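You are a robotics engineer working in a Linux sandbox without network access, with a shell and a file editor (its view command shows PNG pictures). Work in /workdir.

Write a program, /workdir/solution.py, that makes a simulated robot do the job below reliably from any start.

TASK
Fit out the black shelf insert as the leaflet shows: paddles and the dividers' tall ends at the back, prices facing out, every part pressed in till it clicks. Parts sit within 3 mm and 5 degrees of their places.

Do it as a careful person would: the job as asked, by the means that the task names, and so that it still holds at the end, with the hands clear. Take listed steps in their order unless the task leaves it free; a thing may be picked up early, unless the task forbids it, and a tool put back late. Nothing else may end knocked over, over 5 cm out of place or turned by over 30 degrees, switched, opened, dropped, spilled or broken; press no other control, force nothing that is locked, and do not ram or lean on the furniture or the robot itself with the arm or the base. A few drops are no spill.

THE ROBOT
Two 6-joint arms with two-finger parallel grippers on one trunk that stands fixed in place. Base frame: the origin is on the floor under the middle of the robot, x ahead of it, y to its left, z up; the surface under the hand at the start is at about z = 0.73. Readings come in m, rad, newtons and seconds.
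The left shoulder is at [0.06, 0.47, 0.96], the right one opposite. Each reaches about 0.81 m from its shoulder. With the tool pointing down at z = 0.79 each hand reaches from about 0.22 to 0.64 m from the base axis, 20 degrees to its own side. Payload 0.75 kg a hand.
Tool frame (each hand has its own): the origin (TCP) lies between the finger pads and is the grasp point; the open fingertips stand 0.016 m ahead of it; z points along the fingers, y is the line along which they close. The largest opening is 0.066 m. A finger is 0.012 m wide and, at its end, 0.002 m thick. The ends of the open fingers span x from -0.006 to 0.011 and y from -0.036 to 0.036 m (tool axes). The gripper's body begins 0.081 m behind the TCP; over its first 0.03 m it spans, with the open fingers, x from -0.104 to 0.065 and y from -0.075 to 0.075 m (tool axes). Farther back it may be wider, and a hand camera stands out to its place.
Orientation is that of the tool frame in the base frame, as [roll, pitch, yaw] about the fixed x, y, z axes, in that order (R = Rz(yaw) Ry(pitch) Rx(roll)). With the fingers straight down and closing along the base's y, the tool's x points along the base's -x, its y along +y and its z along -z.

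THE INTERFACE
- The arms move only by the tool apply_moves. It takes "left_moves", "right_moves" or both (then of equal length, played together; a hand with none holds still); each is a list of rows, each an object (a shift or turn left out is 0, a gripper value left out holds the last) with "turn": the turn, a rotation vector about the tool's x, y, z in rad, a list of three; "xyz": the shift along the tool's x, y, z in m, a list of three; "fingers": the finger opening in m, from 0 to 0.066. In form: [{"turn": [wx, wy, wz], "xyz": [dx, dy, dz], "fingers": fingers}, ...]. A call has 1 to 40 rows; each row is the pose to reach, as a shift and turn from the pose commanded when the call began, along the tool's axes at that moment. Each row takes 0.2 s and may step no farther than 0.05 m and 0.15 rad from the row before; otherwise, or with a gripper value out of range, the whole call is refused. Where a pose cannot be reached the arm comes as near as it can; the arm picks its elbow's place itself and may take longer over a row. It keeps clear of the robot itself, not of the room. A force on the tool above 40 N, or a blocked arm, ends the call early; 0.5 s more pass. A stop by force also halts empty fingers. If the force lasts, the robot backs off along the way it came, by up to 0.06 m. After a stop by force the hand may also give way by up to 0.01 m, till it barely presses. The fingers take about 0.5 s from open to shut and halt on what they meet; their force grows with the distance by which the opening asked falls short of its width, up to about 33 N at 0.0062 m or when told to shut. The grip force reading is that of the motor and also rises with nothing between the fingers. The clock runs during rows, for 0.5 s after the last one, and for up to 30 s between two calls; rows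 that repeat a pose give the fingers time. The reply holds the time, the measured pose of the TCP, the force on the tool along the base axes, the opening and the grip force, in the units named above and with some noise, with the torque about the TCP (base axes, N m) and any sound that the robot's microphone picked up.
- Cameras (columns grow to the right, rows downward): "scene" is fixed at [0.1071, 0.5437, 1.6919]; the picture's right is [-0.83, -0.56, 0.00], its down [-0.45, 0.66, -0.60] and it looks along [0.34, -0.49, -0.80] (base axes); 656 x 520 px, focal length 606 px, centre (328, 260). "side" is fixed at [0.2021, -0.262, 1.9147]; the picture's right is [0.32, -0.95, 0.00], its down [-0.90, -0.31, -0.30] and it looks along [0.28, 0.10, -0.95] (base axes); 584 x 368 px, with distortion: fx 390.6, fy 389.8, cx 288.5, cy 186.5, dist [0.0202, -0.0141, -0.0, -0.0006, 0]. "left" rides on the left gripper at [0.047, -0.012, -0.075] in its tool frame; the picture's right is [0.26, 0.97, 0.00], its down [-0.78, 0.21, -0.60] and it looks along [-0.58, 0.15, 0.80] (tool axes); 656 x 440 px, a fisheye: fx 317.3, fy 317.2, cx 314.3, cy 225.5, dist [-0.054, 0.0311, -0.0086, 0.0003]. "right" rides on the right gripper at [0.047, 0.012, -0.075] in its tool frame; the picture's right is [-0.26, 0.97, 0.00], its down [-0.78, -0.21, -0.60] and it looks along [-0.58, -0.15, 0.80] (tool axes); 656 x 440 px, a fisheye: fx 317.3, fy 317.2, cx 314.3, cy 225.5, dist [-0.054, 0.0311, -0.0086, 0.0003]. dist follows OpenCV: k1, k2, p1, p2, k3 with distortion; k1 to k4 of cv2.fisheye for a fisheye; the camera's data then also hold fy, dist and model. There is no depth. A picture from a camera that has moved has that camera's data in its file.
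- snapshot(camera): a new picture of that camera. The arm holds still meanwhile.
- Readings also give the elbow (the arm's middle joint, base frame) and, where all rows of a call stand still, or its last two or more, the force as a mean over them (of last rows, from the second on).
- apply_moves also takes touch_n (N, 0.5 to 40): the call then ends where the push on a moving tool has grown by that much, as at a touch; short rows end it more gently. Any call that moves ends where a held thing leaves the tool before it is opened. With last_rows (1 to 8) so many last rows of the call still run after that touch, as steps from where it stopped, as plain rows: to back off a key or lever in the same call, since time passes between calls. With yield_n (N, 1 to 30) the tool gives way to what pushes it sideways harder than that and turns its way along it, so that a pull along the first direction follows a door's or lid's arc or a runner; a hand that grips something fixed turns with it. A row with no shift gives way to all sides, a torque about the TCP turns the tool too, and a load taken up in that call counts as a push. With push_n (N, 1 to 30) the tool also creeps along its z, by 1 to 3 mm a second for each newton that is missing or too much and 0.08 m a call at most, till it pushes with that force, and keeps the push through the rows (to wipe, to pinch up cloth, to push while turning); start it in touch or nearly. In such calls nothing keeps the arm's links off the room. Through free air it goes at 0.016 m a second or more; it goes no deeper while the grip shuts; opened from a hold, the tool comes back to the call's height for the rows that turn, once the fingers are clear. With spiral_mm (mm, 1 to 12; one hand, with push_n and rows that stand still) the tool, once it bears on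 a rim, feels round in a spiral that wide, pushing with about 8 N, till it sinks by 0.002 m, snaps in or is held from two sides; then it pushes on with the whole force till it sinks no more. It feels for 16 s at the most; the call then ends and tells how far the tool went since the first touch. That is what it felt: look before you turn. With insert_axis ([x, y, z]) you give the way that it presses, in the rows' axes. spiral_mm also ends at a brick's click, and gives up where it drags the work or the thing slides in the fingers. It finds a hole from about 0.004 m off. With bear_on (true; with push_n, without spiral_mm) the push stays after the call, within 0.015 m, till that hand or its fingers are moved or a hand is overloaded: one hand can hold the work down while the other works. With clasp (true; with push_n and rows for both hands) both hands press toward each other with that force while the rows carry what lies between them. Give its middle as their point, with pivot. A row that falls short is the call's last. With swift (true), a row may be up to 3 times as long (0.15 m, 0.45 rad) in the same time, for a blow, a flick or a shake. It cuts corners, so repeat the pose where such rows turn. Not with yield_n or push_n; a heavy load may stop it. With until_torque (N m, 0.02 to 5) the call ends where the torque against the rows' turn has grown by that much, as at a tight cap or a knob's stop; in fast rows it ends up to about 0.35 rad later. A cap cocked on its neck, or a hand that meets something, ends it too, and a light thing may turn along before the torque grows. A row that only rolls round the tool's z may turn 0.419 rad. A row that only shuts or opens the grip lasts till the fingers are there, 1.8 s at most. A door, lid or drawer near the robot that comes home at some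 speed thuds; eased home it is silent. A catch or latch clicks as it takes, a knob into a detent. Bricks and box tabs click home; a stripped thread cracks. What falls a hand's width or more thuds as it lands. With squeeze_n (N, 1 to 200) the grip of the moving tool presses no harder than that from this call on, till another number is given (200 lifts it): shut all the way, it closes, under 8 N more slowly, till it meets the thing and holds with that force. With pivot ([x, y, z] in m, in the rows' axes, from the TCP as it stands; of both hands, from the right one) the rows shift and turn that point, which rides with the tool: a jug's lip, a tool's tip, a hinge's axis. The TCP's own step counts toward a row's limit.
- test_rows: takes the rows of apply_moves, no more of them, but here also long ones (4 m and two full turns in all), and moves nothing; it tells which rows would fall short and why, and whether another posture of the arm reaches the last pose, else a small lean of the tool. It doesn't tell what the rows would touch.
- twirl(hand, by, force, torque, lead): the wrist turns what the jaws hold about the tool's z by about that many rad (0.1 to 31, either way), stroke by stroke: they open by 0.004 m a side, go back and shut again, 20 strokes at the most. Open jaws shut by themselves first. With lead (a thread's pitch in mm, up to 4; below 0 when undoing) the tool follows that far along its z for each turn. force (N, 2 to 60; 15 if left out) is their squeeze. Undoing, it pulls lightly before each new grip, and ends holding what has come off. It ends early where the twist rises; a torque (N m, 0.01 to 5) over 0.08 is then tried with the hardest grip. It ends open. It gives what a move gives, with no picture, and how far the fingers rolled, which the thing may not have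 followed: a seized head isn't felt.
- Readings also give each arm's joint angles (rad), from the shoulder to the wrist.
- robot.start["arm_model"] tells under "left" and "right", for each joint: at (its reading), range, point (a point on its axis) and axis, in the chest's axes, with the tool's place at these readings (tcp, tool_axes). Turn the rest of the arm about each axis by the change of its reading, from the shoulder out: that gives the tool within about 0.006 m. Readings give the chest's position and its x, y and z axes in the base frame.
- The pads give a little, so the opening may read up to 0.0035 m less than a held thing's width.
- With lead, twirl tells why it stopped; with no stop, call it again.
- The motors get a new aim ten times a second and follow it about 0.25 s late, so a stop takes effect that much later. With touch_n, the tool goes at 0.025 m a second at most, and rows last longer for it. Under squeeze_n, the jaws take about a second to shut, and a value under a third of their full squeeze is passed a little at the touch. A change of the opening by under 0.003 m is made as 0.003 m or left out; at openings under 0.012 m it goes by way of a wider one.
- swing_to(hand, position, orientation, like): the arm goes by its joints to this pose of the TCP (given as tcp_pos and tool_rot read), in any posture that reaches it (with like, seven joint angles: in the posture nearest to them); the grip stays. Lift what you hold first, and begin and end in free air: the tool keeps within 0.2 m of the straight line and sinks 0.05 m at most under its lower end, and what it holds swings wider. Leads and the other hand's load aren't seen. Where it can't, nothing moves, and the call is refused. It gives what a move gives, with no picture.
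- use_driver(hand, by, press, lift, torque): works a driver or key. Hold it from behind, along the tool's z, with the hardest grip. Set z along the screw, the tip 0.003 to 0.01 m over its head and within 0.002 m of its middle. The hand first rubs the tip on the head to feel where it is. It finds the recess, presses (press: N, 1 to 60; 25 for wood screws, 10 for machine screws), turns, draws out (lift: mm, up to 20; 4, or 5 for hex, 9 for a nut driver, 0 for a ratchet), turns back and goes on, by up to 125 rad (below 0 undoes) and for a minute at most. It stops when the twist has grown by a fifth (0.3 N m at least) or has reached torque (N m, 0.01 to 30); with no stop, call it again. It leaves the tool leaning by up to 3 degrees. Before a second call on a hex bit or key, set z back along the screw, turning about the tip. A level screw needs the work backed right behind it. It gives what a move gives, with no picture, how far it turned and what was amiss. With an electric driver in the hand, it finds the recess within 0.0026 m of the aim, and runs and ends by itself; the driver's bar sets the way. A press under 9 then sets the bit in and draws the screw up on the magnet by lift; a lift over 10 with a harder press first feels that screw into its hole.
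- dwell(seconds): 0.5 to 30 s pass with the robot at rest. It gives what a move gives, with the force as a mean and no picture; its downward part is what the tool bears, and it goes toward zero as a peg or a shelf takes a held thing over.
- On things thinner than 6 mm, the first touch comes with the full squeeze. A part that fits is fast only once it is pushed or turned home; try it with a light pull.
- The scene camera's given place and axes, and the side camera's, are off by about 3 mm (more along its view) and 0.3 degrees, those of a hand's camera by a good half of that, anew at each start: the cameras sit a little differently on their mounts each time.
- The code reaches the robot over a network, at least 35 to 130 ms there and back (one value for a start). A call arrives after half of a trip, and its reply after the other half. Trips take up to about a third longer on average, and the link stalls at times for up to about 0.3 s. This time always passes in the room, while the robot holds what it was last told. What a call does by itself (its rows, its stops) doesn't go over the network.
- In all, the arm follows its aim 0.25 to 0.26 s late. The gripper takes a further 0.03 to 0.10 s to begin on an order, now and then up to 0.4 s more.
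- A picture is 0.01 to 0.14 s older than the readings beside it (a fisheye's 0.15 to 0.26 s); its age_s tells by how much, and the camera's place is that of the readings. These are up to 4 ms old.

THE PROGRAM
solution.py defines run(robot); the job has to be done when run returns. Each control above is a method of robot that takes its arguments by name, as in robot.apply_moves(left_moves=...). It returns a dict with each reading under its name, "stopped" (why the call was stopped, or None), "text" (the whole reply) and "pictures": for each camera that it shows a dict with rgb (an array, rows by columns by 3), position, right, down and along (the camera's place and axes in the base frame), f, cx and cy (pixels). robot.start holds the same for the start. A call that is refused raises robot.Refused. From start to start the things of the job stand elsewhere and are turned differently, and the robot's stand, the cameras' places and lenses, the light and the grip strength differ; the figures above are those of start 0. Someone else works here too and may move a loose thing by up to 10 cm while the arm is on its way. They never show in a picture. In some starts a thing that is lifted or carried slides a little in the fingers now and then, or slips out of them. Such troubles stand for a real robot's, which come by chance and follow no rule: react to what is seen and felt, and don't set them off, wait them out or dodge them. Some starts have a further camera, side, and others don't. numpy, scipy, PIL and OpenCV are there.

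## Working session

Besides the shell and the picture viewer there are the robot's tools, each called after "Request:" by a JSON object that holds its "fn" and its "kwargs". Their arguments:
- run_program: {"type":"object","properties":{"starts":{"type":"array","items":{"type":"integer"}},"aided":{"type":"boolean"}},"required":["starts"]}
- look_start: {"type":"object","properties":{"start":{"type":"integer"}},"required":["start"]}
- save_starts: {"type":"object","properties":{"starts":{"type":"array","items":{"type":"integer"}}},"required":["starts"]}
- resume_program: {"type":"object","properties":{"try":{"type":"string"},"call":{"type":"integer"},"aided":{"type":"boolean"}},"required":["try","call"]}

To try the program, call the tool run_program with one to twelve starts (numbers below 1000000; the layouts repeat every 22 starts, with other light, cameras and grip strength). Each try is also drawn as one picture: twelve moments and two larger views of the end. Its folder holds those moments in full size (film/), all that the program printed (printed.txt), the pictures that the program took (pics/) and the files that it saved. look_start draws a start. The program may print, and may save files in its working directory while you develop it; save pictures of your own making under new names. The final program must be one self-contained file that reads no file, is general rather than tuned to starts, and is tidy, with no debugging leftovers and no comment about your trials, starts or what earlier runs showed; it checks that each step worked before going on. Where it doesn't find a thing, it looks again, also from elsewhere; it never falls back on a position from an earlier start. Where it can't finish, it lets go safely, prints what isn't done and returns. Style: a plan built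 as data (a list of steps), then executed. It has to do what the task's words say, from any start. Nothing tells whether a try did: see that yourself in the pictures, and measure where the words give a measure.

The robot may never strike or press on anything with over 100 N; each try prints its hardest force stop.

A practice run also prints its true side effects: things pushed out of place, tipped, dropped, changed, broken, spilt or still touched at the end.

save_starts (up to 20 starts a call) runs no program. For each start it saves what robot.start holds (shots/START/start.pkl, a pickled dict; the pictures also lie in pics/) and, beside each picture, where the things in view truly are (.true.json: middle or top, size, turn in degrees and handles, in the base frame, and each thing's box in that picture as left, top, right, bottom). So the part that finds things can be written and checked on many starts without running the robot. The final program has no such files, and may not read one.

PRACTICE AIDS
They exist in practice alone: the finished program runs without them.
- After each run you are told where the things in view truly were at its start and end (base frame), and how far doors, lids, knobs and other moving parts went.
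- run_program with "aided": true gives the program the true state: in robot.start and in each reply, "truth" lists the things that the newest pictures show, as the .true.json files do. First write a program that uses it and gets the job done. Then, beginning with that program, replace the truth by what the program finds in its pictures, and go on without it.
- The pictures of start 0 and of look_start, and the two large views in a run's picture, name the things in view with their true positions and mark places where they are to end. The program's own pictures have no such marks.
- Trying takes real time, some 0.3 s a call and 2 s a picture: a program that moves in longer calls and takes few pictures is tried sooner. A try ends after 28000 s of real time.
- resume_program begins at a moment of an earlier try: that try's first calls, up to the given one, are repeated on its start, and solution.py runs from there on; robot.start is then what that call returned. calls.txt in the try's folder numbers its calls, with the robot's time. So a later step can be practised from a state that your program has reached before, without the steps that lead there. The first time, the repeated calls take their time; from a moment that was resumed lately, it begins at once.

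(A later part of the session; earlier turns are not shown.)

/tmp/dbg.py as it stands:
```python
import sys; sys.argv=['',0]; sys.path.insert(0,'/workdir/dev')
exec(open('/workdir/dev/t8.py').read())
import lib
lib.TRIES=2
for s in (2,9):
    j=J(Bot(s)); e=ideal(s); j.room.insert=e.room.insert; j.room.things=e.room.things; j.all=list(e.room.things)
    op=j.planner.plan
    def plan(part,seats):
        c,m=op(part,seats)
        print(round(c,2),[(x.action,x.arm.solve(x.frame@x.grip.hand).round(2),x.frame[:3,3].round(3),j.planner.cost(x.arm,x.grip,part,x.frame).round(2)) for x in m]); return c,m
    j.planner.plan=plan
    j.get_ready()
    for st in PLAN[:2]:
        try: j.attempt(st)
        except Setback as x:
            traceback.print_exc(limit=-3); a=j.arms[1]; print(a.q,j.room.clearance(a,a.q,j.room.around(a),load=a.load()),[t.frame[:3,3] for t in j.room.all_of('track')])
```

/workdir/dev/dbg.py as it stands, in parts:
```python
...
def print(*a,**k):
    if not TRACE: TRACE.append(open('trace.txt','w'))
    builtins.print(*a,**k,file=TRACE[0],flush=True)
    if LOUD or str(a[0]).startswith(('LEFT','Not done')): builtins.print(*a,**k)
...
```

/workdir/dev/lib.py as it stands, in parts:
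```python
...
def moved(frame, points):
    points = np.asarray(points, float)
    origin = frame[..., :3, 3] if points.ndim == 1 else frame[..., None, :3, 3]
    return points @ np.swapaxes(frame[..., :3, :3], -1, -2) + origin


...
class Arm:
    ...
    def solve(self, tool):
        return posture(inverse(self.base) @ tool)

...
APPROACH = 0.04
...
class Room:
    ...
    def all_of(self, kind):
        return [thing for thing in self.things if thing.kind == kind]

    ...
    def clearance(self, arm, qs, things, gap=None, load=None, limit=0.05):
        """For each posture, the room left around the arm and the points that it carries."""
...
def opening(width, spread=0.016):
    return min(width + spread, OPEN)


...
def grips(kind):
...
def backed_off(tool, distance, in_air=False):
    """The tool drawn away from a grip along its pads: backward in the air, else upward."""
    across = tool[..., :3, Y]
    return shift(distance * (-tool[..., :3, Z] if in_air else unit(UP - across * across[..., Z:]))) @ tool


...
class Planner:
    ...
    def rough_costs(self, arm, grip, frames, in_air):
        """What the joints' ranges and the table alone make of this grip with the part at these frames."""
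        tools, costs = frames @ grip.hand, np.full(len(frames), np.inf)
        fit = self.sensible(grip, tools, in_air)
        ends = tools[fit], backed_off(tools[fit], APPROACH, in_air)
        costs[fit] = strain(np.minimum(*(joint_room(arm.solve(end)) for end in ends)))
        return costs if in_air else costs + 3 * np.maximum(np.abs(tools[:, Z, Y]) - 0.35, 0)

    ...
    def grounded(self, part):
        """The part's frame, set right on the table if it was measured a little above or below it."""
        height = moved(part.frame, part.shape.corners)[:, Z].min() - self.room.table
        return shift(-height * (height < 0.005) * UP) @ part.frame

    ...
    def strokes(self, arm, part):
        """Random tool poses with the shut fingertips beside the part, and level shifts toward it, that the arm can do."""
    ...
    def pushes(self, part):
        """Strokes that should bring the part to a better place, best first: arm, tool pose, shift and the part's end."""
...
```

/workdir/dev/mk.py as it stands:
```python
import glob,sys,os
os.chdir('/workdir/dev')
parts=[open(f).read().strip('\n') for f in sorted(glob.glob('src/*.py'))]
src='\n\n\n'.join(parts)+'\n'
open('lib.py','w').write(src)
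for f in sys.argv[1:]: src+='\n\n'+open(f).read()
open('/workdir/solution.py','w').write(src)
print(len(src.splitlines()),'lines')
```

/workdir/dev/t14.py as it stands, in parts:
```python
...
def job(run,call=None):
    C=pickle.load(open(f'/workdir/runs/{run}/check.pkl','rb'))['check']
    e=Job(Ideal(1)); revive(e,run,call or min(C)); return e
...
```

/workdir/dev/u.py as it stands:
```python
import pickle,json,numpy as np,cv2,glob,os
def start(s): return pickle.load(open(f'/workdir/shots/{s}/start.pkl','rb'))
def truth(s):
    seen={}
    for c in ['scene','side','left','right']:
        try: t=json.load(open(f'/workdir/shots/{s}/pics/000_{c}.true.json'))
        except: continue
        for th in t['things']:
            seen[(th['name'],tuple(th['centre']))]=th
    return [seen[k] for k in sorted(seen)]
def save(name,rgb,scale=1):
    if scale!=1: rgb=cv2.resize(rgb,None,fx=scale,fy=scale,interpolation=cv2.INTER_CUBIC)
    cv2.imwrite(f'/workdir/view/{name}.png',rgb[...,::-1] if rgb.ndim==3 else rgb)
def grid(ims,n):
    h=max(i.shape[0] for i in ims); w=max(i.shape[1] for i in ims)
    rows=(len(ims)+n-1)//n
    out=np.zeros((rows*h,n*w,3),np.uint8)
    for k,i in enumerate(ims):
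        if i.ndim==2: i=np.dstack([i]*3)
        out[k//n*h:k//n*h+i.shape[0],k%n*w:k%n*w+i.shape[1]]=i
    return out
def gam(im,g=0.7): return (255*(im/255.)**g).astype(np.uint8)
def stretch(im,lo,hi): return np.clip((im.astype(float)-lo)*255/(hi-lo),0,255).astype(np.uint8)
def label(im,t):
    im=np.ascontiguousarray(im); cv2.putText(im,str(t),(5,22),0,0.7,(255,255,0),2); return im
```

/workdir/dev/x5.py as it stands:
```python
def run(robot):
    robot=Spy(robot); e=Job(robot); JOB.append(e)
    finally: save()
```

```bash
cd /workdir/dev; python3 mk.py dbg.py x5.py; rm -rf v027; cp -r src v027; free -m; ls /workdir/runs | tail -12; df -h /workdir | tail -1
```

```text
2419 lines
               total        used        free      shared  buff/cache   available
Mem:            3984         291        3757          13         118        3692
Swap:              0           0           0
021_start64
021_start65
022_start63
023_start63
024_start63
025_start66
025_start68
025_start69
025_start78
025_start85
025_start87
026_start87
/dev/vda        252G  9.1G   73G  12% /
```

Request:
{"fn": "run_program", "kwargs": {"starts": [100,109,89,92,93,97]}}

```text
start 100: the program ran to its end; ended at 2334 s after 880 calls; force stops 0; side effects: none; picture: runs/027_start100/film.png
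truly, at the start (base frame, m): pusher track middle [0.567, -0.222, 0.759], turned -90.0 degrees; pusher track middle [0.592, -0.307, 0.759], turned -97.0 degrees; pusher track middle [0.364, -0.167, 0.75], turned -131.0 degrees; shelf divider middle [0.586, 0.15, 0.738], turned -130.0 degrees; shelf divider middle [0.59, 0.25, 0.76], turned -90.0 degrees; shelf divider middle [0.602, 0.306, 0.736], turned -92.0 degrees; shelf divider middle [0.538, 0.44, 0.736], turned 93.0 degrees; front stop middle [0.443, -0.368, 0.736], turned -149.0 degrees; front stop middle [0.753, -0.397, 0.736], turned 59.0 degrees; front stop middle [0.533, -0.388, 0.736], turned -172.0 degrees; red lane tag middle [0.424, 0.157, 0.757], turned -91.0 degrees; yellow lane tag middle [0.429, 0.333, 0.757], turned -91.0 degrees; green lane tag middle [0.427, 0.245, 0.757], turned -91.0 degrees; tag rack middle [0.427, 0.245, 0.739], turned -91.0 degrees
truly, at the end (base frame, m): pusher track middle [0.59, -0.09, 0.781], turned -90.0 degrees; pusher track middle [0.59, -0.02, 0.781], turned -90.0 degrees; pusher track middle [0.59, 0.05, 0.781], turned -90.0 degrees; shelf divider middle [0.59, 0.085, 0.782], turned -90.0 degrees; shelf divider middle [0.59, 0.015, 0.782], turned -90.0 degrees; shelf divider middle [0.59, -0.125, 0.782], turned -90.0 degrees; shelf divider middle [0.59, -0.055, 0.782], turned -90.0 degrees; front stop middle [0.5, 0.05, 0.778], turned 90.0 degrees; front stop middle [0.499, -0.09, 0.778], turned 90.0 degrees; front stop middle [0.5, -0.02, 0.778], turned 90.0 degrees; red lane tag middle [0.469, 0.05, 0.771], turned -90.0 degrees; yellow lane tag middle [0.469, -0.02, 0.771], turned -90.0 degrees; green lane tag middle [0.469, -0.09, 0.771], turned -90.0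 degrees; tag rack middle [0.425, 0.245, 0.739], turned -92.0 degrees; gold bottle cap middle [0.485, 0.77, 0.872], turned -102.0 degrees; gold-capped tea bottle middle [0.485, 0.77, 0.803], turned -102.0 degrees
LEFT [] 2333.8 cpu 405 MB ['334'] calls 880 setbacks 5

start 109: the program ran to its end; ended at 2410 s after 909 calls; force stops 0; side effects: none; picture: runs/027_start109/film.png
truly, at the start (base frame, m): pusher track middle [0.588, -0.243, 0.759], turned -85.0 degrees; pusher track middle [0.519, -0.464, 0.75], turned 124.0 degrees; pusher track middle [0.691, -0.477, 0.75], turned -114.0 degrees; shelf divider middle [0.604, 0.177, 0.736], turned 127.0 degrees; shelf divider middle [0.593, 0.266, 0.76], turned -89.0 degrees; shelf divider middle [0.736, 0.374, 0.736], turned 146.0 degrees; shelf divider middle [0.573, 0.436, 0.736], turned -4.0 degrees; front stop middle [0.324, -0.461, 0.736], turned 54.0 degrees; front stop middle [0.559, -0.345, 0.736], turned -116.0 degrees; front stop middle [0.452, -0.175, 0.736], turned -64.0 degrees; red lane tag middle [0.434, 0.227, 0.757], turned -94.0 degrees; yellow lane tag middle [0.445, 0.402, 0.757], turned -94.0 degrees; green lane tag middle [0.44, 0.315, 0.757], turned -94.0 degrees; tag rack middle [0.44, 0.315, 0.739], turned -94.0 degrees
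truly, at the end (base frame, m): pusher track middle [0.59, -0.02, 0.781], turned -90.0 degrees; pusher track middle [0.59, -0.09, 0.781], turned -90.0 degrees; pusher track middle [0.59, 0.05, 0.781], turned -90.0 degrees; shelf divider middle [0.59, -0.055, 0.782], turned -90.0 degrees; shelf divider middle [0.59, 0.015, 0.782], turned -90.0 degrees; shelf divider middle [0.59, -0.125, 0.782], turned -90.0 degrees; shelf divider middle [0.59, 0.085, 0.782], turned -90.0 degrees; front stop middle [0.5, -0.02, 0.778], turned 90.0 degrees; front stop middle [0.5, -0.09, 0.778], turned 90.0 degrees; front stop middle [0.499, 0.05, 0.778], turned 90.0 degrees; red lane tag middle [0.469, 0.05, 0.771], turned -89.0 degrees; yellow lane tag middle [0.469, -0.02, 0.771], turned -90.0 degrees; green lane tag middle [0.469, -0.09, 0.771], turned -90.0 degrees; tag rack middle [0.438, 0.315, 0.739], turned -94.0 degrees; gold bottle cap middle [0.485, 0.77, 0.872], turned -102.0 degrees; gold-capped tea bottle middle [0.485, 0.77, 0.803], turned -102.0 degrees
LEFT [] 2410.1 cpu 406 MB ['333'] calls 909 setbacks 5

start 89: the program ran to its end; ended at 2055 s after 791 calls; force stops 0; side effects: none; picture: runs/027_start89/film.png
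truly, at the start (base frame, m): pusher track middle [0.539, -0.216, 0.759], turned -88.0 degrees; pusher track middle [0.563, -0.337, 0.75], turned -88.0 degrees; pusher track middle [0.377, -0.448, 0.75], turned 169.0 degrees; shelf divider middle [0.639, 0.167, 0.738], turned -118.0 degrees; shelf divider middle [0.59, 0.25, 0.76], turned -90.0 degrees; shelf divider middle [0.553, 0.308, 0.76], turned -99.0 degrees; shelf divider middle [0.612, 0.441, 0.736], turned -151.0 degrees; front stop middle [0.423, 0.04, 0.736], turned 90.0 degrees; front stop middle [0.637, -0.422, 0.736], turned 55.0 degrees; front stop middle [0.43, -0.291, 0.736], turned -66.0 degrees; red lane tag middle [0.432, 0.18, 0.757], turned -92.0 degrees; yellow lane tag middle [0.439, 0.356, 0.757], turned -92.0 degrees; green lane tag middle [0.435, 0.268, 0.757], turned -92.0 degrees; tag rack middle [0.435, 0.268, 0.739], turned -92.0 degrees
truly, at the end (base frame, m): pusher track middle [0.59, -0.02, 0.781], turned -90.0 degrees; pusher track middle [0.59, -0.09, 0.781], turned -90.0 degrees; pusher track middle [0.59, 0.05, 0.781], turned -90.0 degrees; shelf divider middle [0.59, -0.125, 0.782], turned -90.0 degrees; shelf divider middle [0.59, 0.015, 0.782], turned -90.0 degrees; shelf divider middle [0.59, 0.085, 0.782], turned -90.0 degrees; shelf divider middle [0.59, -0.055, 0.782], turned -90.0 degrees; front stop middle [0.5, -0.09, 0.778], turned 90.0 degrees; front stop middle [0.5, -0.02, 0.778], turned 90.0 degrees; front stop middle [0.499, 0.05, 0.778], turned 90.0 degrees; red lane tag middle [0.469, 0.05, 0.771], turned -90.0 degrees; yellow lane tag middle [0.469, -0.02, 0.771], turned -90.0 degrees; green lane tag middle [0.469, -0.09, 0.771], turned -90.0 degrees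; tag rack middle [0.431, 0.268, 0.739], turned -93.0 degrees; gold bottle cap middle [0.485, 0.77, 0.872], turned -102.0 degrees; gold-capped tea bottle middle [0.485, 0.77, 0.803], turned -102.0 degrees
LEFT [] 2055.0 cpu 363 MB ['340'] calls 791 setbacks 2

start 92: the program ran to its end; ended at 2124 s after 810 calls; force stops 0; side effects: none; picture: runs/027_start92/film.png
truly, at the start (base frame, m): pusher track middle [0.421, -0.274, 0.75], turned 175.0 degrees; pusher track middle [0.715, -0.377, 0.75], turned -19.0 degrees; pusher track middle [0.57, -0.522, 0.75], turned -79.0 degrees; shelf divider middle [0.582, 0.156, 0.736], turned -73.0 degrees; shelf divider middle [0.578, 0.256, 0.76], turned -98.0 degrees; shelf divider middle [0.59, 0.305, 0.76], turned -90.0 degrees; shelf divider middle [0.617, 0.439, 0.736], turned 146.0 degrees; front stop middle [0.626, -0.233, 0.736], turned -147.0 degrees; front stop middle [0.55, -0.194, 0.756], turned 110.0 degrees; front stop middle [0.569, -0.406, 0.736], turned -37.0 degrees; red lane tag middle [0.443, 0.202, 0.757], turned -91.0 degrees; yellow lane tag middle [0.445, 0.378, 0.757], turned -91.0 degrees; green lane tag middle [0.444, 0.29, 0.757], turned -91.0 degrees; tag rack middle [0.444, 0.29, 0.739], turned -91.0 degrees
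truly, at the end (base frame, m): pusher track middle [0.59, -0.02, 0.781], turned -90.0 degrees; pusher track middle [0.59, 0.05, 0.781], turned -90.0 degrees; pusher track middle [0.59, -0.09, 0.781], turned -90.0 degrees; shelf divider middle [0.59, -0.125, 0.782], turned -90.0 degrees; shelf divider middle [0.59, 0.015, 0.782], turned -90.0 degrees; shelf divider middle [0.59, 0.085, 0.782], turned -90.0 degrees; shelf divider middle [0.59, -0.055, 0.782], turned -90.0 degrees; front stop middle [0.499, -0.09, 0.778], turned 91.0 degrees; front stop middle [0.499, 0.05, 0.778], turned 90.0 degrees; front stop middle [0.499, -0.02, 0.778], turned 90.0 degrees; red lane tag middle [0.469, 0.05, 0.771], turned -90.0 degrees; yellow lane tag middle [0.469, -0.02, 0.771], turned -90.0 degrees; green lane tag middle [0.469, -0.09, 0.771], turned -90.0 degrees; tag rack middle [0.441, 0.29, 0.739], turned -91.0 degrees; gold bottle cap middle [0.485, 0.77, 0.872], turned -102.0 degrees; gold-capped tea bottle middle [0.485, 0.77, 0.803], turned -102.0 degrees
LEFT [] 2124.3 cpu 368 MB ['330'] calls 810 setbacks 2

start 93: the program ran to its end; ended at 2331 s after 876 calls; force stops 0; side effects: none; picture: runs/027_start93/film.png
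truly, at the start (base frame, m): pusher track middle [0.624, -0.22, 0.75], turned 129.0 degrees; pusher track middle [0.658, -0.475, 0.75], turned -44.0 degrees; pusher track middle [0.438, -0.493, 0.75], turned -89.0 degrees; shelf divider middle [0.575, 0.156, 0.76], turned -89.0 degrees; shelf divider middle [0.663, 0.249, 0.736], turned -87.0 degrees; shelf divider middle [0.643, 0.334, 0.736], turned 89.0 degrees; shelf divider middle [0.544, 0.439, 0.736], turned -88.0 degrees; front stop middle [0.388, -0.368, 0.736], turned -14.0 degrees; front stop middle [0.502, -0.395, 0.736], turned -140.0 degrees; front stop middle [0.423, -0.204, 0.736], turned -172.0 degrees; red lane tag middle [0.435, 0.173, 0.757], turned -93.0 degrees; yellow lane tag middle [0.443, 0.349, 0.757], turned -93.0 degrees; green lane tag middle [0.439, 0.261, 0.757], turned -93.0 degrees; tag rack middle [0.439, 0.261, 0.739], turned -93.0 degrees
truly, at the end (base frame, m): pusher track middle [0.59, -0.02, 0.781], turned -90.0 degrees; pusher track middle [0.59, 0.05, 0.781], turned -90.0 degrees; pusher track middle [0.59, -0.09, 0.781], turned -90.0 degrees; shelf divider middle [0.59, 0.015, 0.782], turned -90.0 degrees; shelf divider middle [0.59, -0.125, 0.782], turned -90.0 degrees; shelf divider middle [0.59, 0.085, 0.782], turned -90.0 degrees; shelf divider middle [0.59, -0.055, 0.782], turned -90.0 degrees; front stop middle [0.499, -0.02, 0.778], turned 90.0 degrees; front stop middle [0.499, -0.09, 0.778], turned 90.0 degrees; front stop middle [0.499, 0.05, 0.778], turned 90.0 degrees; red lane tag middle [0.469, 0.05, 0.771], turned -90.0 degrees; yellow lane tag middle [0.469, -0.02, 0.771], turned -90.0 degrees; green lane tag middle [0.469, -0.09, 0.771], turned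 -90.0 degrees; tag rack middle [0.438, 0.261, 0.739], turned -93.0 degrees; gold bottle cap middle [0.485, 0.77, 0.872], turned -102.0 degrees; gold-capped tea bottle middle [0.485, 0.77, 0.803], turned -102.0 degrees
LEFT [] 2331.0 cpu 391 MB ['335'] calls 876 setbacks 1

start 97: the program ran to its end; ended at 2924 s after 1048 calls; force stops 0; side effects: none; picture: runs/027_start97/film.png
truly, at the start (base frame, m): pusher track middle [0.68, -0.412, 0.75], turned 85.0 degrees; pusher track middle [0.737, -0.304, 0.75], turned 100.0 degrees; pusher track middle [0.523, -0.316, 0.75], turned 94.0 degrees; shelf divider middle [0.605, 0.171, 0.736], turned 113.0 degrees; shelf divider middle [0.584, 0.26, 0.76], turned -93.0 degrees; shelf divider middle [0.613, 0.309, 0.76], turned -83.0 degrees; shelf divider middle [0.643, 0.413, 0.736], turned -98.0 degrees; front stop middle [0.443, -0.437, 0.736], turned -51.0 degrees; front stop middle [0.687, -0.171, 0.736], turned 113.0 degrees; front stop middle [0.543, -0.206, 0.736], turned -138.0 degrees; red lane tag middle [0.454, 0.227, 0.757], turned -71.0 degrees; yellow lane tag middle [0.397, 0.394, 0.757], turned -71.0 degrees; green lane tag middle [0.426, 0.31, 0.757], turned -71.0 degrees; tag rack middle [0.426, 0.31, 0.739], turned -71.0 degrees
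truly, at the end (base frame, m): pusher track middle [0.59, 0.05, 0.781], turned -90.0 degrees; pusher track middle [0.59, -0.09, 0.781], turned -90.0 degrees; pusher track middle [0.59, -0.02, 0.781], turned -90.0 degrees; shelf divider middle [0.59, -0.125, 0.782], turned -90.0 degrees; shelf divider middle [0.59, 0.015, 0.782], turned -90.0 degrees; shelf divider middle [0.59, 0.085, 0.782], turned -90.0 degrees; shelf divider middle [0.59, -0.055, 0.782], turned -90.0 degrees; front stop middle [0.5, -0.02, 0.778], turned 90.0 degrees; front stop middle [0.687, -0.171, 0.736], turned 113.0 degrees; front stop middle [0.499, 0.05, 0.778], turned 90.0 degrees; red lane tag middle [0.454, 0.227, 0.757], turned -71.0 degrees; yellow lane tag middle [0.397, 0.394, 0.757], turned -71.0 degrees; green lane tag middle [0.426, 0.31, 0.757], turned -71.0 degrees; tag rack middle [0.426, 0.31, 0.739], turned -71.0 degrees; gold bottle cap middle [0.485, 0.77, 0.872], turned -102.0 degrees; gold-capped tea bottle middle [0.485, 0.77, 0.803], turned -102.0 degrees
LEFT ['fit the stop -70 mm left of the middle'] 2923.9 cpu 573 MB ['331'] calls 1048 setbacks 17
```

```bash
cd /workdir; grep -n "==\|Setback\|stock" runs/027_start97/trace.txt | cut -c1-260 | tail -60; for s in 100 109 89 92 93; do echo "--- $s"; grep -n "Setback\|DRAG\|pushed" runs/027_start$s/trace.txt | cut -c1-200; done
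```

```text
11:  #0 stock lea(0.799,-0.022,0.863 t0) rac(0.421,0.308,0.739 t0) yellowtag(0.393,0.391,0.758 t0) greentag(0.421,0.308,0.758 t0) redtag(0.449,0.224,0.757 t0) tra(0.675,-0.413,0.748 t91) tra(0.732,-0.306,0.749 t91) tra(0.518,-0.319,0.749 t91) div(0.639,0.410,0
13:== track 0 5.4 R5_R40. call 121 t 367.8 cpu 103
43:== track -70 5.1 R6_R5_R38. call 178 t 531.6 cpu 123
84:== track 70 5.8 R6^L40. call 264 t 751.3 cpu 150
111:== divider 35 0.8 L4. call 321 t 897.0 cpu 183
131:== divider 105 0.3 L4. call 362 t 1006.8 cpu 196
154:== divider -35 3.7 L4^R4. call 408 t 1114.5 cpu 207
181:== divider -105 4.3 L4^R4. call 466 t 1262.1 cpu 228
208:== stop 70 3.7 R9_L58. call 527 t 1410.6 cpu 254
235:== stop 0 2.3 R58. call 582 t 1561.5 cpu 270
238:Setback: the stop is not where it was
240:  #96 stock lea(0.799,-0.022,0.863 t0) rac(0.421,0.308,0.739 t0) yellowtag(0.393,0.391,0.758 t0) greentag(0.421,0.308,0.758 t0) redtag(0.449,0.224,0.757 t0) sto(0.682,-0.173,0.737 t98) sto(0.438,-0.439,0.735 t99)
241:== stop 0 2.9 R58. call 602 t 1627.0 cpu 287
261:== stop -70 inf DRAG call 642 t 1741.1 cpu 307
262:Setback: the stop is not where it was
264:  #106 stock lea(0.799,-0.022,0.863 t0) rac(0.421,0.308,0.739 t0) yellowtag(0.393,0.391,0.758 t0) greentag(0.421,0.308,0.758 t0) redtag(0.449,0.224,0.757 t0) sto(0.682,-0.173,0.736 t98)
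265:== stop -70 inf DRAG call 660 t 1800.7 cpu 319
266:Setback: the stop is not where it was
268:  #107 stock lea(0.799,-0.022,0.863 t0) rac(0.421,0.308,0.739 t0) yellowtag(0.393,0.391,0.758 t0) greentag(0.421,0.308,0.758 t0) redtag(0.449,0.224,0.757 t0) sto(0.682,-0.173,0.736 t98)
269:== stop -70 inf DRAG call 676 t 1851.1 cpu 330
270:Setback: the stop is not where it was
272:  #108 stock lea(0.799,-0.022,0.863 t0) rac(0.421,0.308,0.739 t0) yellowtag(0.393,0.391,0.758 t0) greentag(0.421,0.308,0.758 t0) redtag(0.449,0.224,0.757 t0) sto(0.682,-0.173,0.737 t97)
273:== stop -70 inf DRAG call 692 t 1895.2 cpu 341
274:Setback: the stop is not where it was
276:  #109 stock lea(0.799,-0.022,0.863 t0) rac(0.421,0.308,0.739 t0) yellowtag(0.393,0.391,0.758 t0) greentag(0.421,0.308,0.758 t0) redtag(0.450,0.224,0.758 t0) sto(0.682,-0.172,0.734 t99)
277:== stop -70 inf DRAG call 761 t 2070.5 cpu 382
278:Setback: the stop is not where it was
280:  #110 stock lea(0.799,-0.022,0.863 t0) rac(0.421,0.308,0.739 t0) yellowtag(0.393,0.391,0.758 t0) greentag(0.421,0.308,0.758 t0) redtag(0.450,0.224,0.758 t0) sto(0.682,-0.173,0.737 t97)
281:== stop -70 inf DRAG call 777 t 2133.7 cpu 392
282:Setback: the stop is not where it was
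284:  #111 stock lea(0.799,-0.022,0.863 t0) rac(0.421,0.308,0.739 t0) yellowtag(0.393,0.391,0.758 t0) greentag(0.421,0.308,0.758 t0) redtag(0.450,0.224,0.758 t0) sto(0.682,-0.172,0.737 t97)
285:== stop -70 inf DRAG call 793 t 2182.2 cpu 402
286:Setback: the stop is not where it was
288:  #112 stock lea(0.799,-0.022,0.863 t0) rac(0.421,0.308,0.739 t0) yellowtag(0.393,0.391,0.758 t0) greentag(0.421,0.308,0.758 t0) redtag(0.450,0.224,0.758 t0) sto(0.682,-0.173,0.737 t97)
289:== stop -70 inf DRAG call 809 t 2233.8 cpu 414
290:Setback: the stop is not where it was
292:  #113 stock lea(0.799,-0.022,0.863 t0) rac(0.421,0.308,0.739 t0) yellowtag(0.393,0.391,0.758 t0) greentag(0.421,0.308,0.758 t0) redtag(0.449,0.224,0.758 t0) sto(0.681,-0.172,0.737 t97)
293:== stop -70 inf DRAG call 881 t 2420.6 cpu 460
294:Setback: the stop is not where it was
296:  #114 stock lea(0.799,-0.022,0.863 t0) rac(0.421,0.308,0.739 t0) yellowtag(0.393,0.391,0.758 t0) greentag(0.421,0.308,0.758 t0) redtag(0.449,0.224,0.758 t0) sto(0.682,-0.173,0.737 t97)
297:== stop -70 inf DRAG call 896 t 2479.4 cpu 471
298:Setback: the stop is not where it was
300:  #115 stock lea(0.799,-0.022,0.863 t0) rac(0.421,0.308,0.739 t0) yellowtag(0.393,0.391,0.758 t0) greentag(0.421,0.308,0.758 t0) redtag(0.449,0.224,0.758 t0) sto(0.682,-0.172,0.736 t98)
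301:== stop -70 inf DRAG call 912 t 2529.9 cpu 484
302:Setback: the stop is not where it was
304:  #116 stock lea(0.799,-0.022,0.863 t0) rac(0.421,0.308,0.739 t0) yellowtag(0.393,0.391,0.758 t0) greentag(0.421,0.308,0.758 t0) redtag(0.449,0.224,0.758 t0) sto(0.682,-0.172,0.737 t98)
305:== stop -70 inf DRAG call 928 t 2581.0 cpu 498
306:Setback: the stop is not where it was
308:  #117 stock lea(0.799,-0.022,0.863 t0) rac(0.421,0.308,0.739 t1) yellowtag(0.393,0.391,0.757 t0) greentag(0.421,0.308,0.758 t0) redtag(0.449,0.224,0.757 t0) sto(0.682,-0.173,0.739 t95)
309:== stop -70 inf DRAG call 1001 t 2772.1 cpu 536
310:Setback: the stop is not where it was
312:  #118 stock lea(0.799,-0.022,0.863 t0) rac(0.421,0.308,0.739 t1) yellowtag(0.393,0.391,0.757 t0) greentag(0.421,0.308,0.758 t0) redtag(0.449,0.224,0.757 t0) sto(0.682,-0.173,0.736 t98)
313:== stop -70 inf DRAG call 1016 t 2827.3 cpu 547
314:Setback: the stop is not where it was
316:  #119 stock lea(0.799,-0.022,0.863 t0) rac(0.421,0.308,0.739 t1) yellowtag(0.393,0.391,0.757 t0) greentag(0.421,0.308,0.758 t0) redtag(0.449,0.224,0.757 t0) sto(0.682,-0.173,0.736 t98)
317:== stop -70 inf DRAG call 1032 t 2878.5 cpu 559
318:Setback: the stop is not where it was
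320:  #120 stock lea(0.799,-0.022,0.863 t0) rac(0.421,0.308,0.739 t1) yellowtag(0.393,0.391,0.757 t0) greentag(0.421,0.308,0.758 t0) redtag(0.449,0.224,0.757 t0) sto(0.682,-0.173,0.736 t97)
321:== stop -70 inf DRAG call 1048 t 2923.9 cpu 569
322:Setback: the stop is not where it was
--- 100
163:Setback: the divider sits otherwise in the fingers than planned
257:== stop -70 inf DRAG call 644 t 1718.5 cpu 310
259:  pushed [-4.1 57.6  0. ] [ 752.8 -395.5  734.9] [ 748.9 -385.4  734.9] -31.1
260:Setback: the stop is not where it was
263:== stop -70 inf DRAG call 666 t 1787.2 cpu 318
265:  pushed [-4.  40.1  0. ] [ 760.7 -384.7  734. ] [ 760.  -376.8  734. ] -27.5
266:Setback: the stop is not where it was
288:Setback: the stop sits otherwise in the fingers than planned
293:Setback: the stop sits otherwise in the fingers than planned
--- 109
51:Setback: the right arm was stopped: stopped in row 4 (right hand): the held thing left the tool; the commanded pose is now the measured one
90:Setback: the track sits otherwise in the fingers than planned
208:== divider -105 inf DRAG call 545 t 1473.2 cpu 272
210:  pushed [-6.8 71.3  0. ] [736.4 376.2 735.1] [750.7 425.8 735.1] -16.4
211:Setback: the divider is not where it was
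214:== divider -105 inf DRAG call 567 t 1537.2 cpu 282
216:  pushed [-37.9  69.    0. ] [754.8 421.8 735.3] [757.4 449.  735.3] -24.8
217:Setback: the divider is not where it was
220:== divider -105 inf DRAG call 589 t 1601.9 cpu 290
222:  pushed [-35.7  62.2   0. ] [762.1 444.7 735.4] [760.7 464.  735.4] -28.3
223:Setback: the divider is not where it was
--- 89
204:Setback: the stop sits otherwise in the fingers than planned
208:Setback: the stop sits otherwise in the fingers than planned
--- 92
84:Setback: the track lies otherwise than planned
85:== track 70 inf DRAG call 266 t 772.6 cpu 166
87:  pushed [-35.6  62.2   0. ] [ 717.2 -377.7  748.3] [ 711.3 -358.8  748.3] -33.5
88:Setback: the track is not where it was
--- 93
92:Setback: the track is not where it was
```

View /workdir/runs/027_start97/film.png

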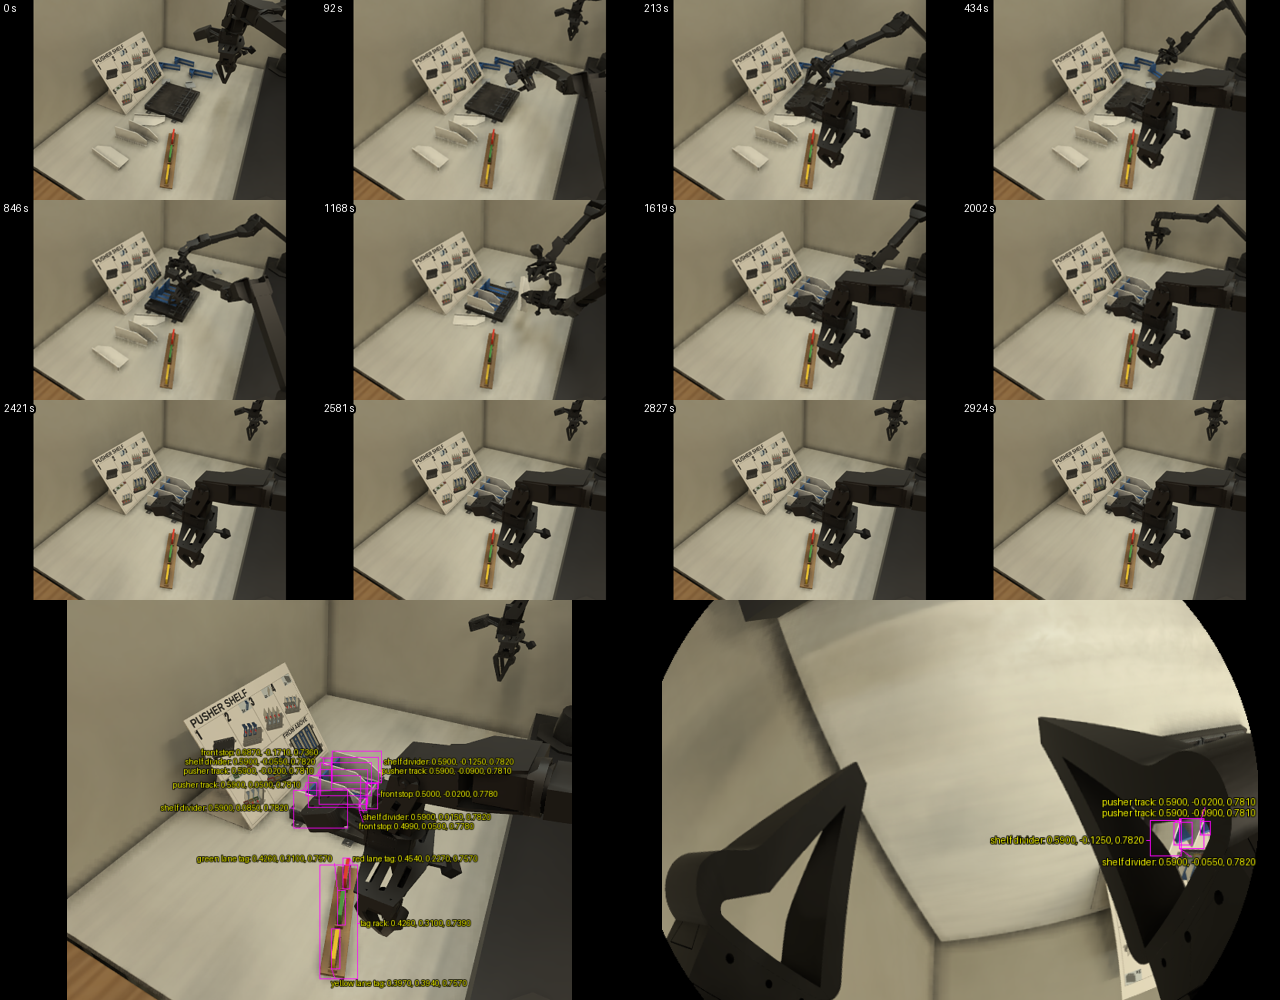

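```bash
cd /workdir/dev; cat t14.py t26.py; cat ed.py; cat v.py | head -40; ls /workdir/runs/027_start97/pics | tail -30
```

```text
from fake import *
import sys,resource
exec(open('dbg.py').read().split('class Log')[0]); src=open('dbg.py').read(); exec(src[src.index('def revive'):])
def job(run,call=None):
    C=pickle.load(open(f'/workdir/runs/{run}/check.pkl','rb'))['check']
    e=Job(Ideal(1)); revive(e,run,call or min(C)); return e
def seats(e,kind,x,y): return [e.room.insert.frame @ pose(rot(Z, t), [x * MM, y * MM, 0]) for t in ((0,np.pi) if kind=='stop' else (0,))]
if __name__=='__main__':
    e=job('017_start28'); P=e.planner; print(e.room.insert.frame, [(a.offset,a.base[:3,3]) for a in e.arms])
    holds=list(itertools.product(e.room.arms, grips('track')))
    for part in e.room.all_of('track'):
        fr=P.grounded(part); print(part.middle, fr[:3,:3].round(2).tolist())
        first=np.array([P.cost(a,g,part,fr) for a,g in holds]); print('first',np.isfinite(first).sum(),first.min())
        for y in (0,-70,70):
            last=np.array([P.cost(a,g,part,seats(e,'track',0,y)[0],spread=NARROW_SPREAD,reserve=.05) for a,g in holds]); print(y,'last',np.isfinite(last).sum(),last.min(),[(holds[i][0].name[0],round(holds[i][1].width*1e3),round(last[i],1)) for i in np.argsort(last)[:6]])
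        t=time.time(); print(P.plan(part,seats(e,'track',0,0))[0],time.time()-t, resource.getrusage(0).ru_maxrss/1e3)
from t14 import *
print(len(SHUT_FINGERS))
for run,call,kind in (('025_start87',493,'divider'),('025_start87',965,'divider'),('017_start28',126,'track')):
    e=job(run,call); part=max([t for t in e.room.all_of(kind) if not t.seated],key=lambda t:t.middle[0])
    print(part.middle,part.frame[:3,:3].round(2).tolist(),e.planner.awkwardness(part,part.frame[None])); t0=time.time()
    for arm,tool,way,end in itertools.islice(e.planner.pushes(part),4):
        print(arm.name,'tip',moved(inverse(part.frame)@tool,FINGERTIP)*1e3,'z',tool[:3,2],'way',way,'end',moved(end,part.shape.middle),round(to_twist(end@inverse(part.frame))[2]/DEG),e.planner.awkwardness(part,end[None]),round(float(joint_room(arm.solve(tool))),3),'%.0fs'%(time.time()-t0))
print(resource.getrusage(0).ru_maxrss/1e3)
def _p(p): return '/workdir/dev/src/'+p+('' if p.endswith('.py') else '.py')
def sub(p,*pairs):
    if isinstance(pairs[0],str): pairs=[pairs]
    p=_p(p); s=open(p).read()
    for a,b in pairs:
        assert a in s,(p,a)
        s=s.replace(a,b)
    open(p,'w').write(s)
def cut(p,a,b,new):
    p=_p(p); s=open(p).read(); i=s.index(a); j=s.index(b,i) if b else len(s); open(p,'w').write(s[:i]+new+s[j:])
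from fake import *
import sys
L=log(sys.argv[1]); ims=[]; size=int(sys.argv[2]); sc=float(sys.argv[3])
for a in sys.argv[4:]:
    raw=a.endswith('r'); i=int(a.rstrip('r')); t,vs,oth=entry(L[i])
    for v in vs[-3:]:
        im=overlay(v,[] if raw else [t],sc,g=.65,others=oth,mask=False); c=v.project(t.middle)*sc; h=min(size*3//4,im.shape[0])
        x=int(np.clip(c[0]-size/2,0,max(im.shape[1]-size,0))); y=int(np.clip(c[1]-h/2,0,im.shape[0]-h)); ims.append(u.label(im[y:y+h,x:x+size].copy(),f"{i} {L[i]['tag']}"))
u.save('a',u.grid(ims,max(1,1400//size)))
967_right.json
967_right.png
969_right.json
969_right.png
972_scene.json
972_scene.png
973_side.json
973_side.png
975_right.json
975_right.png
977_right.json
977_right.png
979_right.json
979_right.png
981_right.json
981_right.png
983_right.json
983_right.png
985_right.json
985_right.png
988_scene.json
988_scene.png
989_side.json
989_side.png
992_left.json
992_left.png
995_left.json
995_left.png
998_left.json
998_left.png
```

```bash
cd /workdir/dev; export OMP_NUM_THREADS=1; cat > t27.py <<'E'
from t14 import *
import u
e=job('027_start97',642); P=e.planner; R=e.room
part=[t for t in R.all_of('stop') if not t.seated][0]
print(part.middle,part.frame[:3,:3].round(2).tolist(), R.insert.frame[:3,3], [(t.kind,t.frame[:3,3]) for t in R.things if t.kind=='leaflet'])
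holds=list(itertools.product(R.arms, grips('stop'))); fr=P.grounded(part)
for i,(a,g) in enumerate(holds):
    rc=P.rough_costs(a,g,fr[None],False)[0]
    if np.isfinite(rc):
        qs = a.solve(np.array([backed_off(fr @ g.hand, share * APPROACH) for share in (0, 0.3, 0.6, 1)]))
        print(a.name,round(g.width*1e3),round(rc,2),(fr@g.hand)[:3,2].round(2),{t.kind+str(j):round(R.clearance(a,qs,[t],opening(g.width),limit=.03).min()*1e3,1) for j,t in enumerate(R.things) if t is not part and R.clearance(a,qs,[t],opening(g.width),limit=.03).min()<0.0})
for a in R.arms:
    tools,ways=P.strokes(a,part); print(a.name,len(tools))
t0=time.time(); print(len(list(itertools.islice(P.pushes(part),3))),time.time()-t0)
# top view
im=np.full((800,900,3),255,np.uint8)
for t in R.things:
    for p in moved(t.frame,t.shape.points):
        if p[2]<0.83: cv2.circle(im,(int((0.05-p[1])*2000),int((0.82-p[0])*2000)),1,(255,0,0) if t is part else (0,0,0),-1)
u.save('a',im)
E
python3 t27.py; python3 - <<'E'
import sys; sys.path.insert(0,'/workdir/dev')
import u,glob,numpy as np
from PIL import Image
fs=sorted(glob.glob('/workdir/runs/027_start97/pics/6[45]*_right.png'))[:4]
print(fs)
u.save('b',u.grid([np.array(Image.open(f).convert('RGB')) for f in fs],2))
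E
```

```text
[ 0.682 -0.173  0.737] [[-0.14, -0.4, 0.9], [-0.04, 0.92, 0.4], [-0.99, 0.02, -0.15]] [ 0.585 -0.023  0.753] [('leaflet', array([ 0.722, -0.022,  0.732]))]
right 58 1.19 [ 0.63  0.29 -0.72] {'insert0': np.float64(-7.8), 'divider11': np.float64(-6.4)}
right 58 0.3 [ 0.54  0.25 -0.8 ] {'insert0': np.float64(-7.9), 'divider11': np.float64(-8.4)}
right 58 1.01 [ 0.44  0.21 -0.88] {'insert0': np.float64(-7.9), 'divider11': np.float64(-7.9)}
right 58 0.84 [ 0.63  0.29 -0.72] {'insert0': np.float64(-8.9), 'divider11': np.float64(-8.8)}
right 58 0.44 [ 0.54  0.25 -0.8 ] {'insert0': np.float64(-8.8), 'divider11': np.float64(-7.3)}
left 0
right 500
0 3.4889657497406006
['/workdir/runs/027_start97/pics/643_right.png', '/workdir/runs/027_start97/pics/646_right.png', '/workdir/runs/027_start97/pics/648_right.png', '/workdir/runs/027_start97/pics/650_right.png']
```

View /workdir/dev/view/a.png

```text
The path /workdir/dev/view/a.png does not exist. Please provide a valid path.
```

View /workdir/dev/view/b.png

```text
The path /workdir/dev/view/b.png does not exist. Please provide a valid path.
```

```bash
cd /workdir/dev; grep -n "def save" -A4 u.py; cat fake.py | head -70
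```

```text
11:def save(name,rgb,scale=1):
12-    if scale!=1: rgb=cv2.resize(rgb,None,fx=scale,fy=scale,interpolation=cv2.INTER_CUBIC)
13-    cv2.imwrite(f'/workdir/view/{name}.png',rgb[...,::-1] if rgb.ndim==3 else rgb)
14-def grid(ims,n):
15-    h=max(i.shape[0] for i in ims); w=max(i.shape[1] for i in ims)
from lib import *
import u
class Still:
    """robot stub that only serves the start pictures"""
    class Refused(Exception): pass
    def __init__(s,n): s.start=u.start(n)
    def snapshot(s,camera): return s.start
    def swing_to(s,**k): return s.start
def overlay(view,things,scale=2,g=0.8,others=(),mask=True):
    rgb=u.gam(view.rgb,g)
    if mask: rgb=np.where((view.sight<1000)[...,None],(rgb*0.7+[0,0,60]).astype(np.uint8),rgb)
    im=cv2.resize(rgb,None,fx=scale,fy=scale,interpolation=cv2.INTER_CUBIC)
    for t in things:
        for p in view.edges(t,others,2000).pixels:
            x,y=np.round((p+0.5)*scale-0.5).astype(int); im[y:y+(2 if scale>1 else 1),x:x+(2 if scale>1 else 1)]=(255,0,0)
    return im
class Ideal(Still):
    """stub whose arms follow the rows exactly"""
    def __init__(s,n):
        s.start=u.start(n); s.calls=0; s.rows=0
        s.P={h:pose(Rotation.from_euler('xyz',s.start[h+'_tool_rot']).as_matrix(),s.start[h+'_tcp_pos']) for h in('left','right')}
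        s.C={h:inverse(s.P[h])@picture_frame(s.start['pictures'][h]) for h in s.P}
    def reply(s):
        r=dict(s.start,stopped=None)
        for h,P in s.P.items(): r[h+'_tcp_pos']=P[:3,3]; r[h+'_tool_rot']=Rotation.from_matrix(P[:3,:3]).as_euler('xyz')
        return r
    def swing_to(s,hand,position,orientation,like): s.P[hand]=pose(Rotation.from_euler('xyz',orientation).as_matrix(),position); return s.reply()
    def apply_moves(s,**k):
        for h in s.P:
            if h+'_moves' in k:
                F=np.array([np.eye(4)]+[from_twist(m['turn']+m['xyz']) for m in k[h+'_moves']]); d,a=apart(F[:-1],F[1:]); assert d.max()<.05 and a.max()<.15,(d,a)
                s.P[h]=s.P[h]@F[-1]; s.calls+=1; s.rows+=len(F)
        return s.reply()
    def snapshot(s,camera):
        p=dict(s.start['pictures'][camera])
        if camera in s.P: C=s.P[camera]@s.C[camera]; p.update(position=C[:3,3],right=C[:3,0],down=C[:3,1],along=C[:3,2])
        return dict(pictures={camera:p})
import pickle,glob,time
np.set_printoptions(precision=3,suppress=True,linewidth=200)
def unpack(d):
    v=View.__new__(View); v.__dict__.update(d); v.sight=v.sight if v.sight.dtype==np.uint16 else np.uint16(np.round(v.sight*1e3)); return v
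def load(s,run='011'):
    d=pickle.load(open(f'/workdir/runs/{run}_start{s}/log.pkl','rb')); e=Eyes(Ideal(s))
    for a,k,l in zip(e.arms,d['arms'],d['lenses']): a.__dict__.update(k); e.lenses[a]=unpack(l)
    e.room.insert=Thing('insert',d['insert']); e.room.things=[e.room.insert]
    return e,{k:list(map(unpack,d[k])) for k in('cal','fixed','survey')}
def crop(view,things,size=300,others=(),scale=2,mask=False):
    im=overlay(view,things,scale,others=others,mask=mask); c=view.project(things[0].middle)*scale
    x=int(np.clip(c[0]-size/2,0,im.shape[1]-size)); y=int(np.clip(c[1]-size/2,0,im.shape[0]-size)); return im[y:y+size,x:x+size].copy()
NAME={'pusher track':'track','shelf divider':'divider','front stop':'stop','tag rack':'rack'}
def compare(s,things):
    tr=[t for t in u.truth(s)]
    for t in things:
        c=min(tr,key=lambda k:length(np.array(k['centre'])-t.middle)); tilt=np.degrees(np.arccos(t.frame[2,2]))
        print(' ',t.kind,NAME.get(c['name'],c['name']),((t.middle-c['centre'])*1e3).round(1),round(tilt),c['tilt'],getattr(t,'share',0),t.colour or '')
def seat(ins,x,y,turn=0): return ins.frame@pose(rot(Z,turn),[x*MM,y*MM,0])
def true_things(tr,rng=None,table=.73):
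    out=[]
    for c in tr:
        k=NAME.get(c['name'],'tag' if 'lane tag' in c['name'] else None)
        if not k: continue
        r=RESTS[k][0 if c['tilt']<45 else 1+(rng.integers(2) if rng else 0)]
        y=-r[:3,Y]; 
        if abs(y[2])>.5: yaw=(c['yaw']+90)*DEG-np.arctan2(r[1,0],r[0,0])
        else: yaw=c['yaw']*DEG-np.arctan2(y[1],y[0])
        t=Thing(k,pose(rot(Z,yaw),c['centre'][:2]+[table+(.008 if k=='tag' else 0)])@r)
        if k=='tag': t.colour=c['name'].split()[0]
        out.append(t)
    return out
def ideal(s,seed=0):
```

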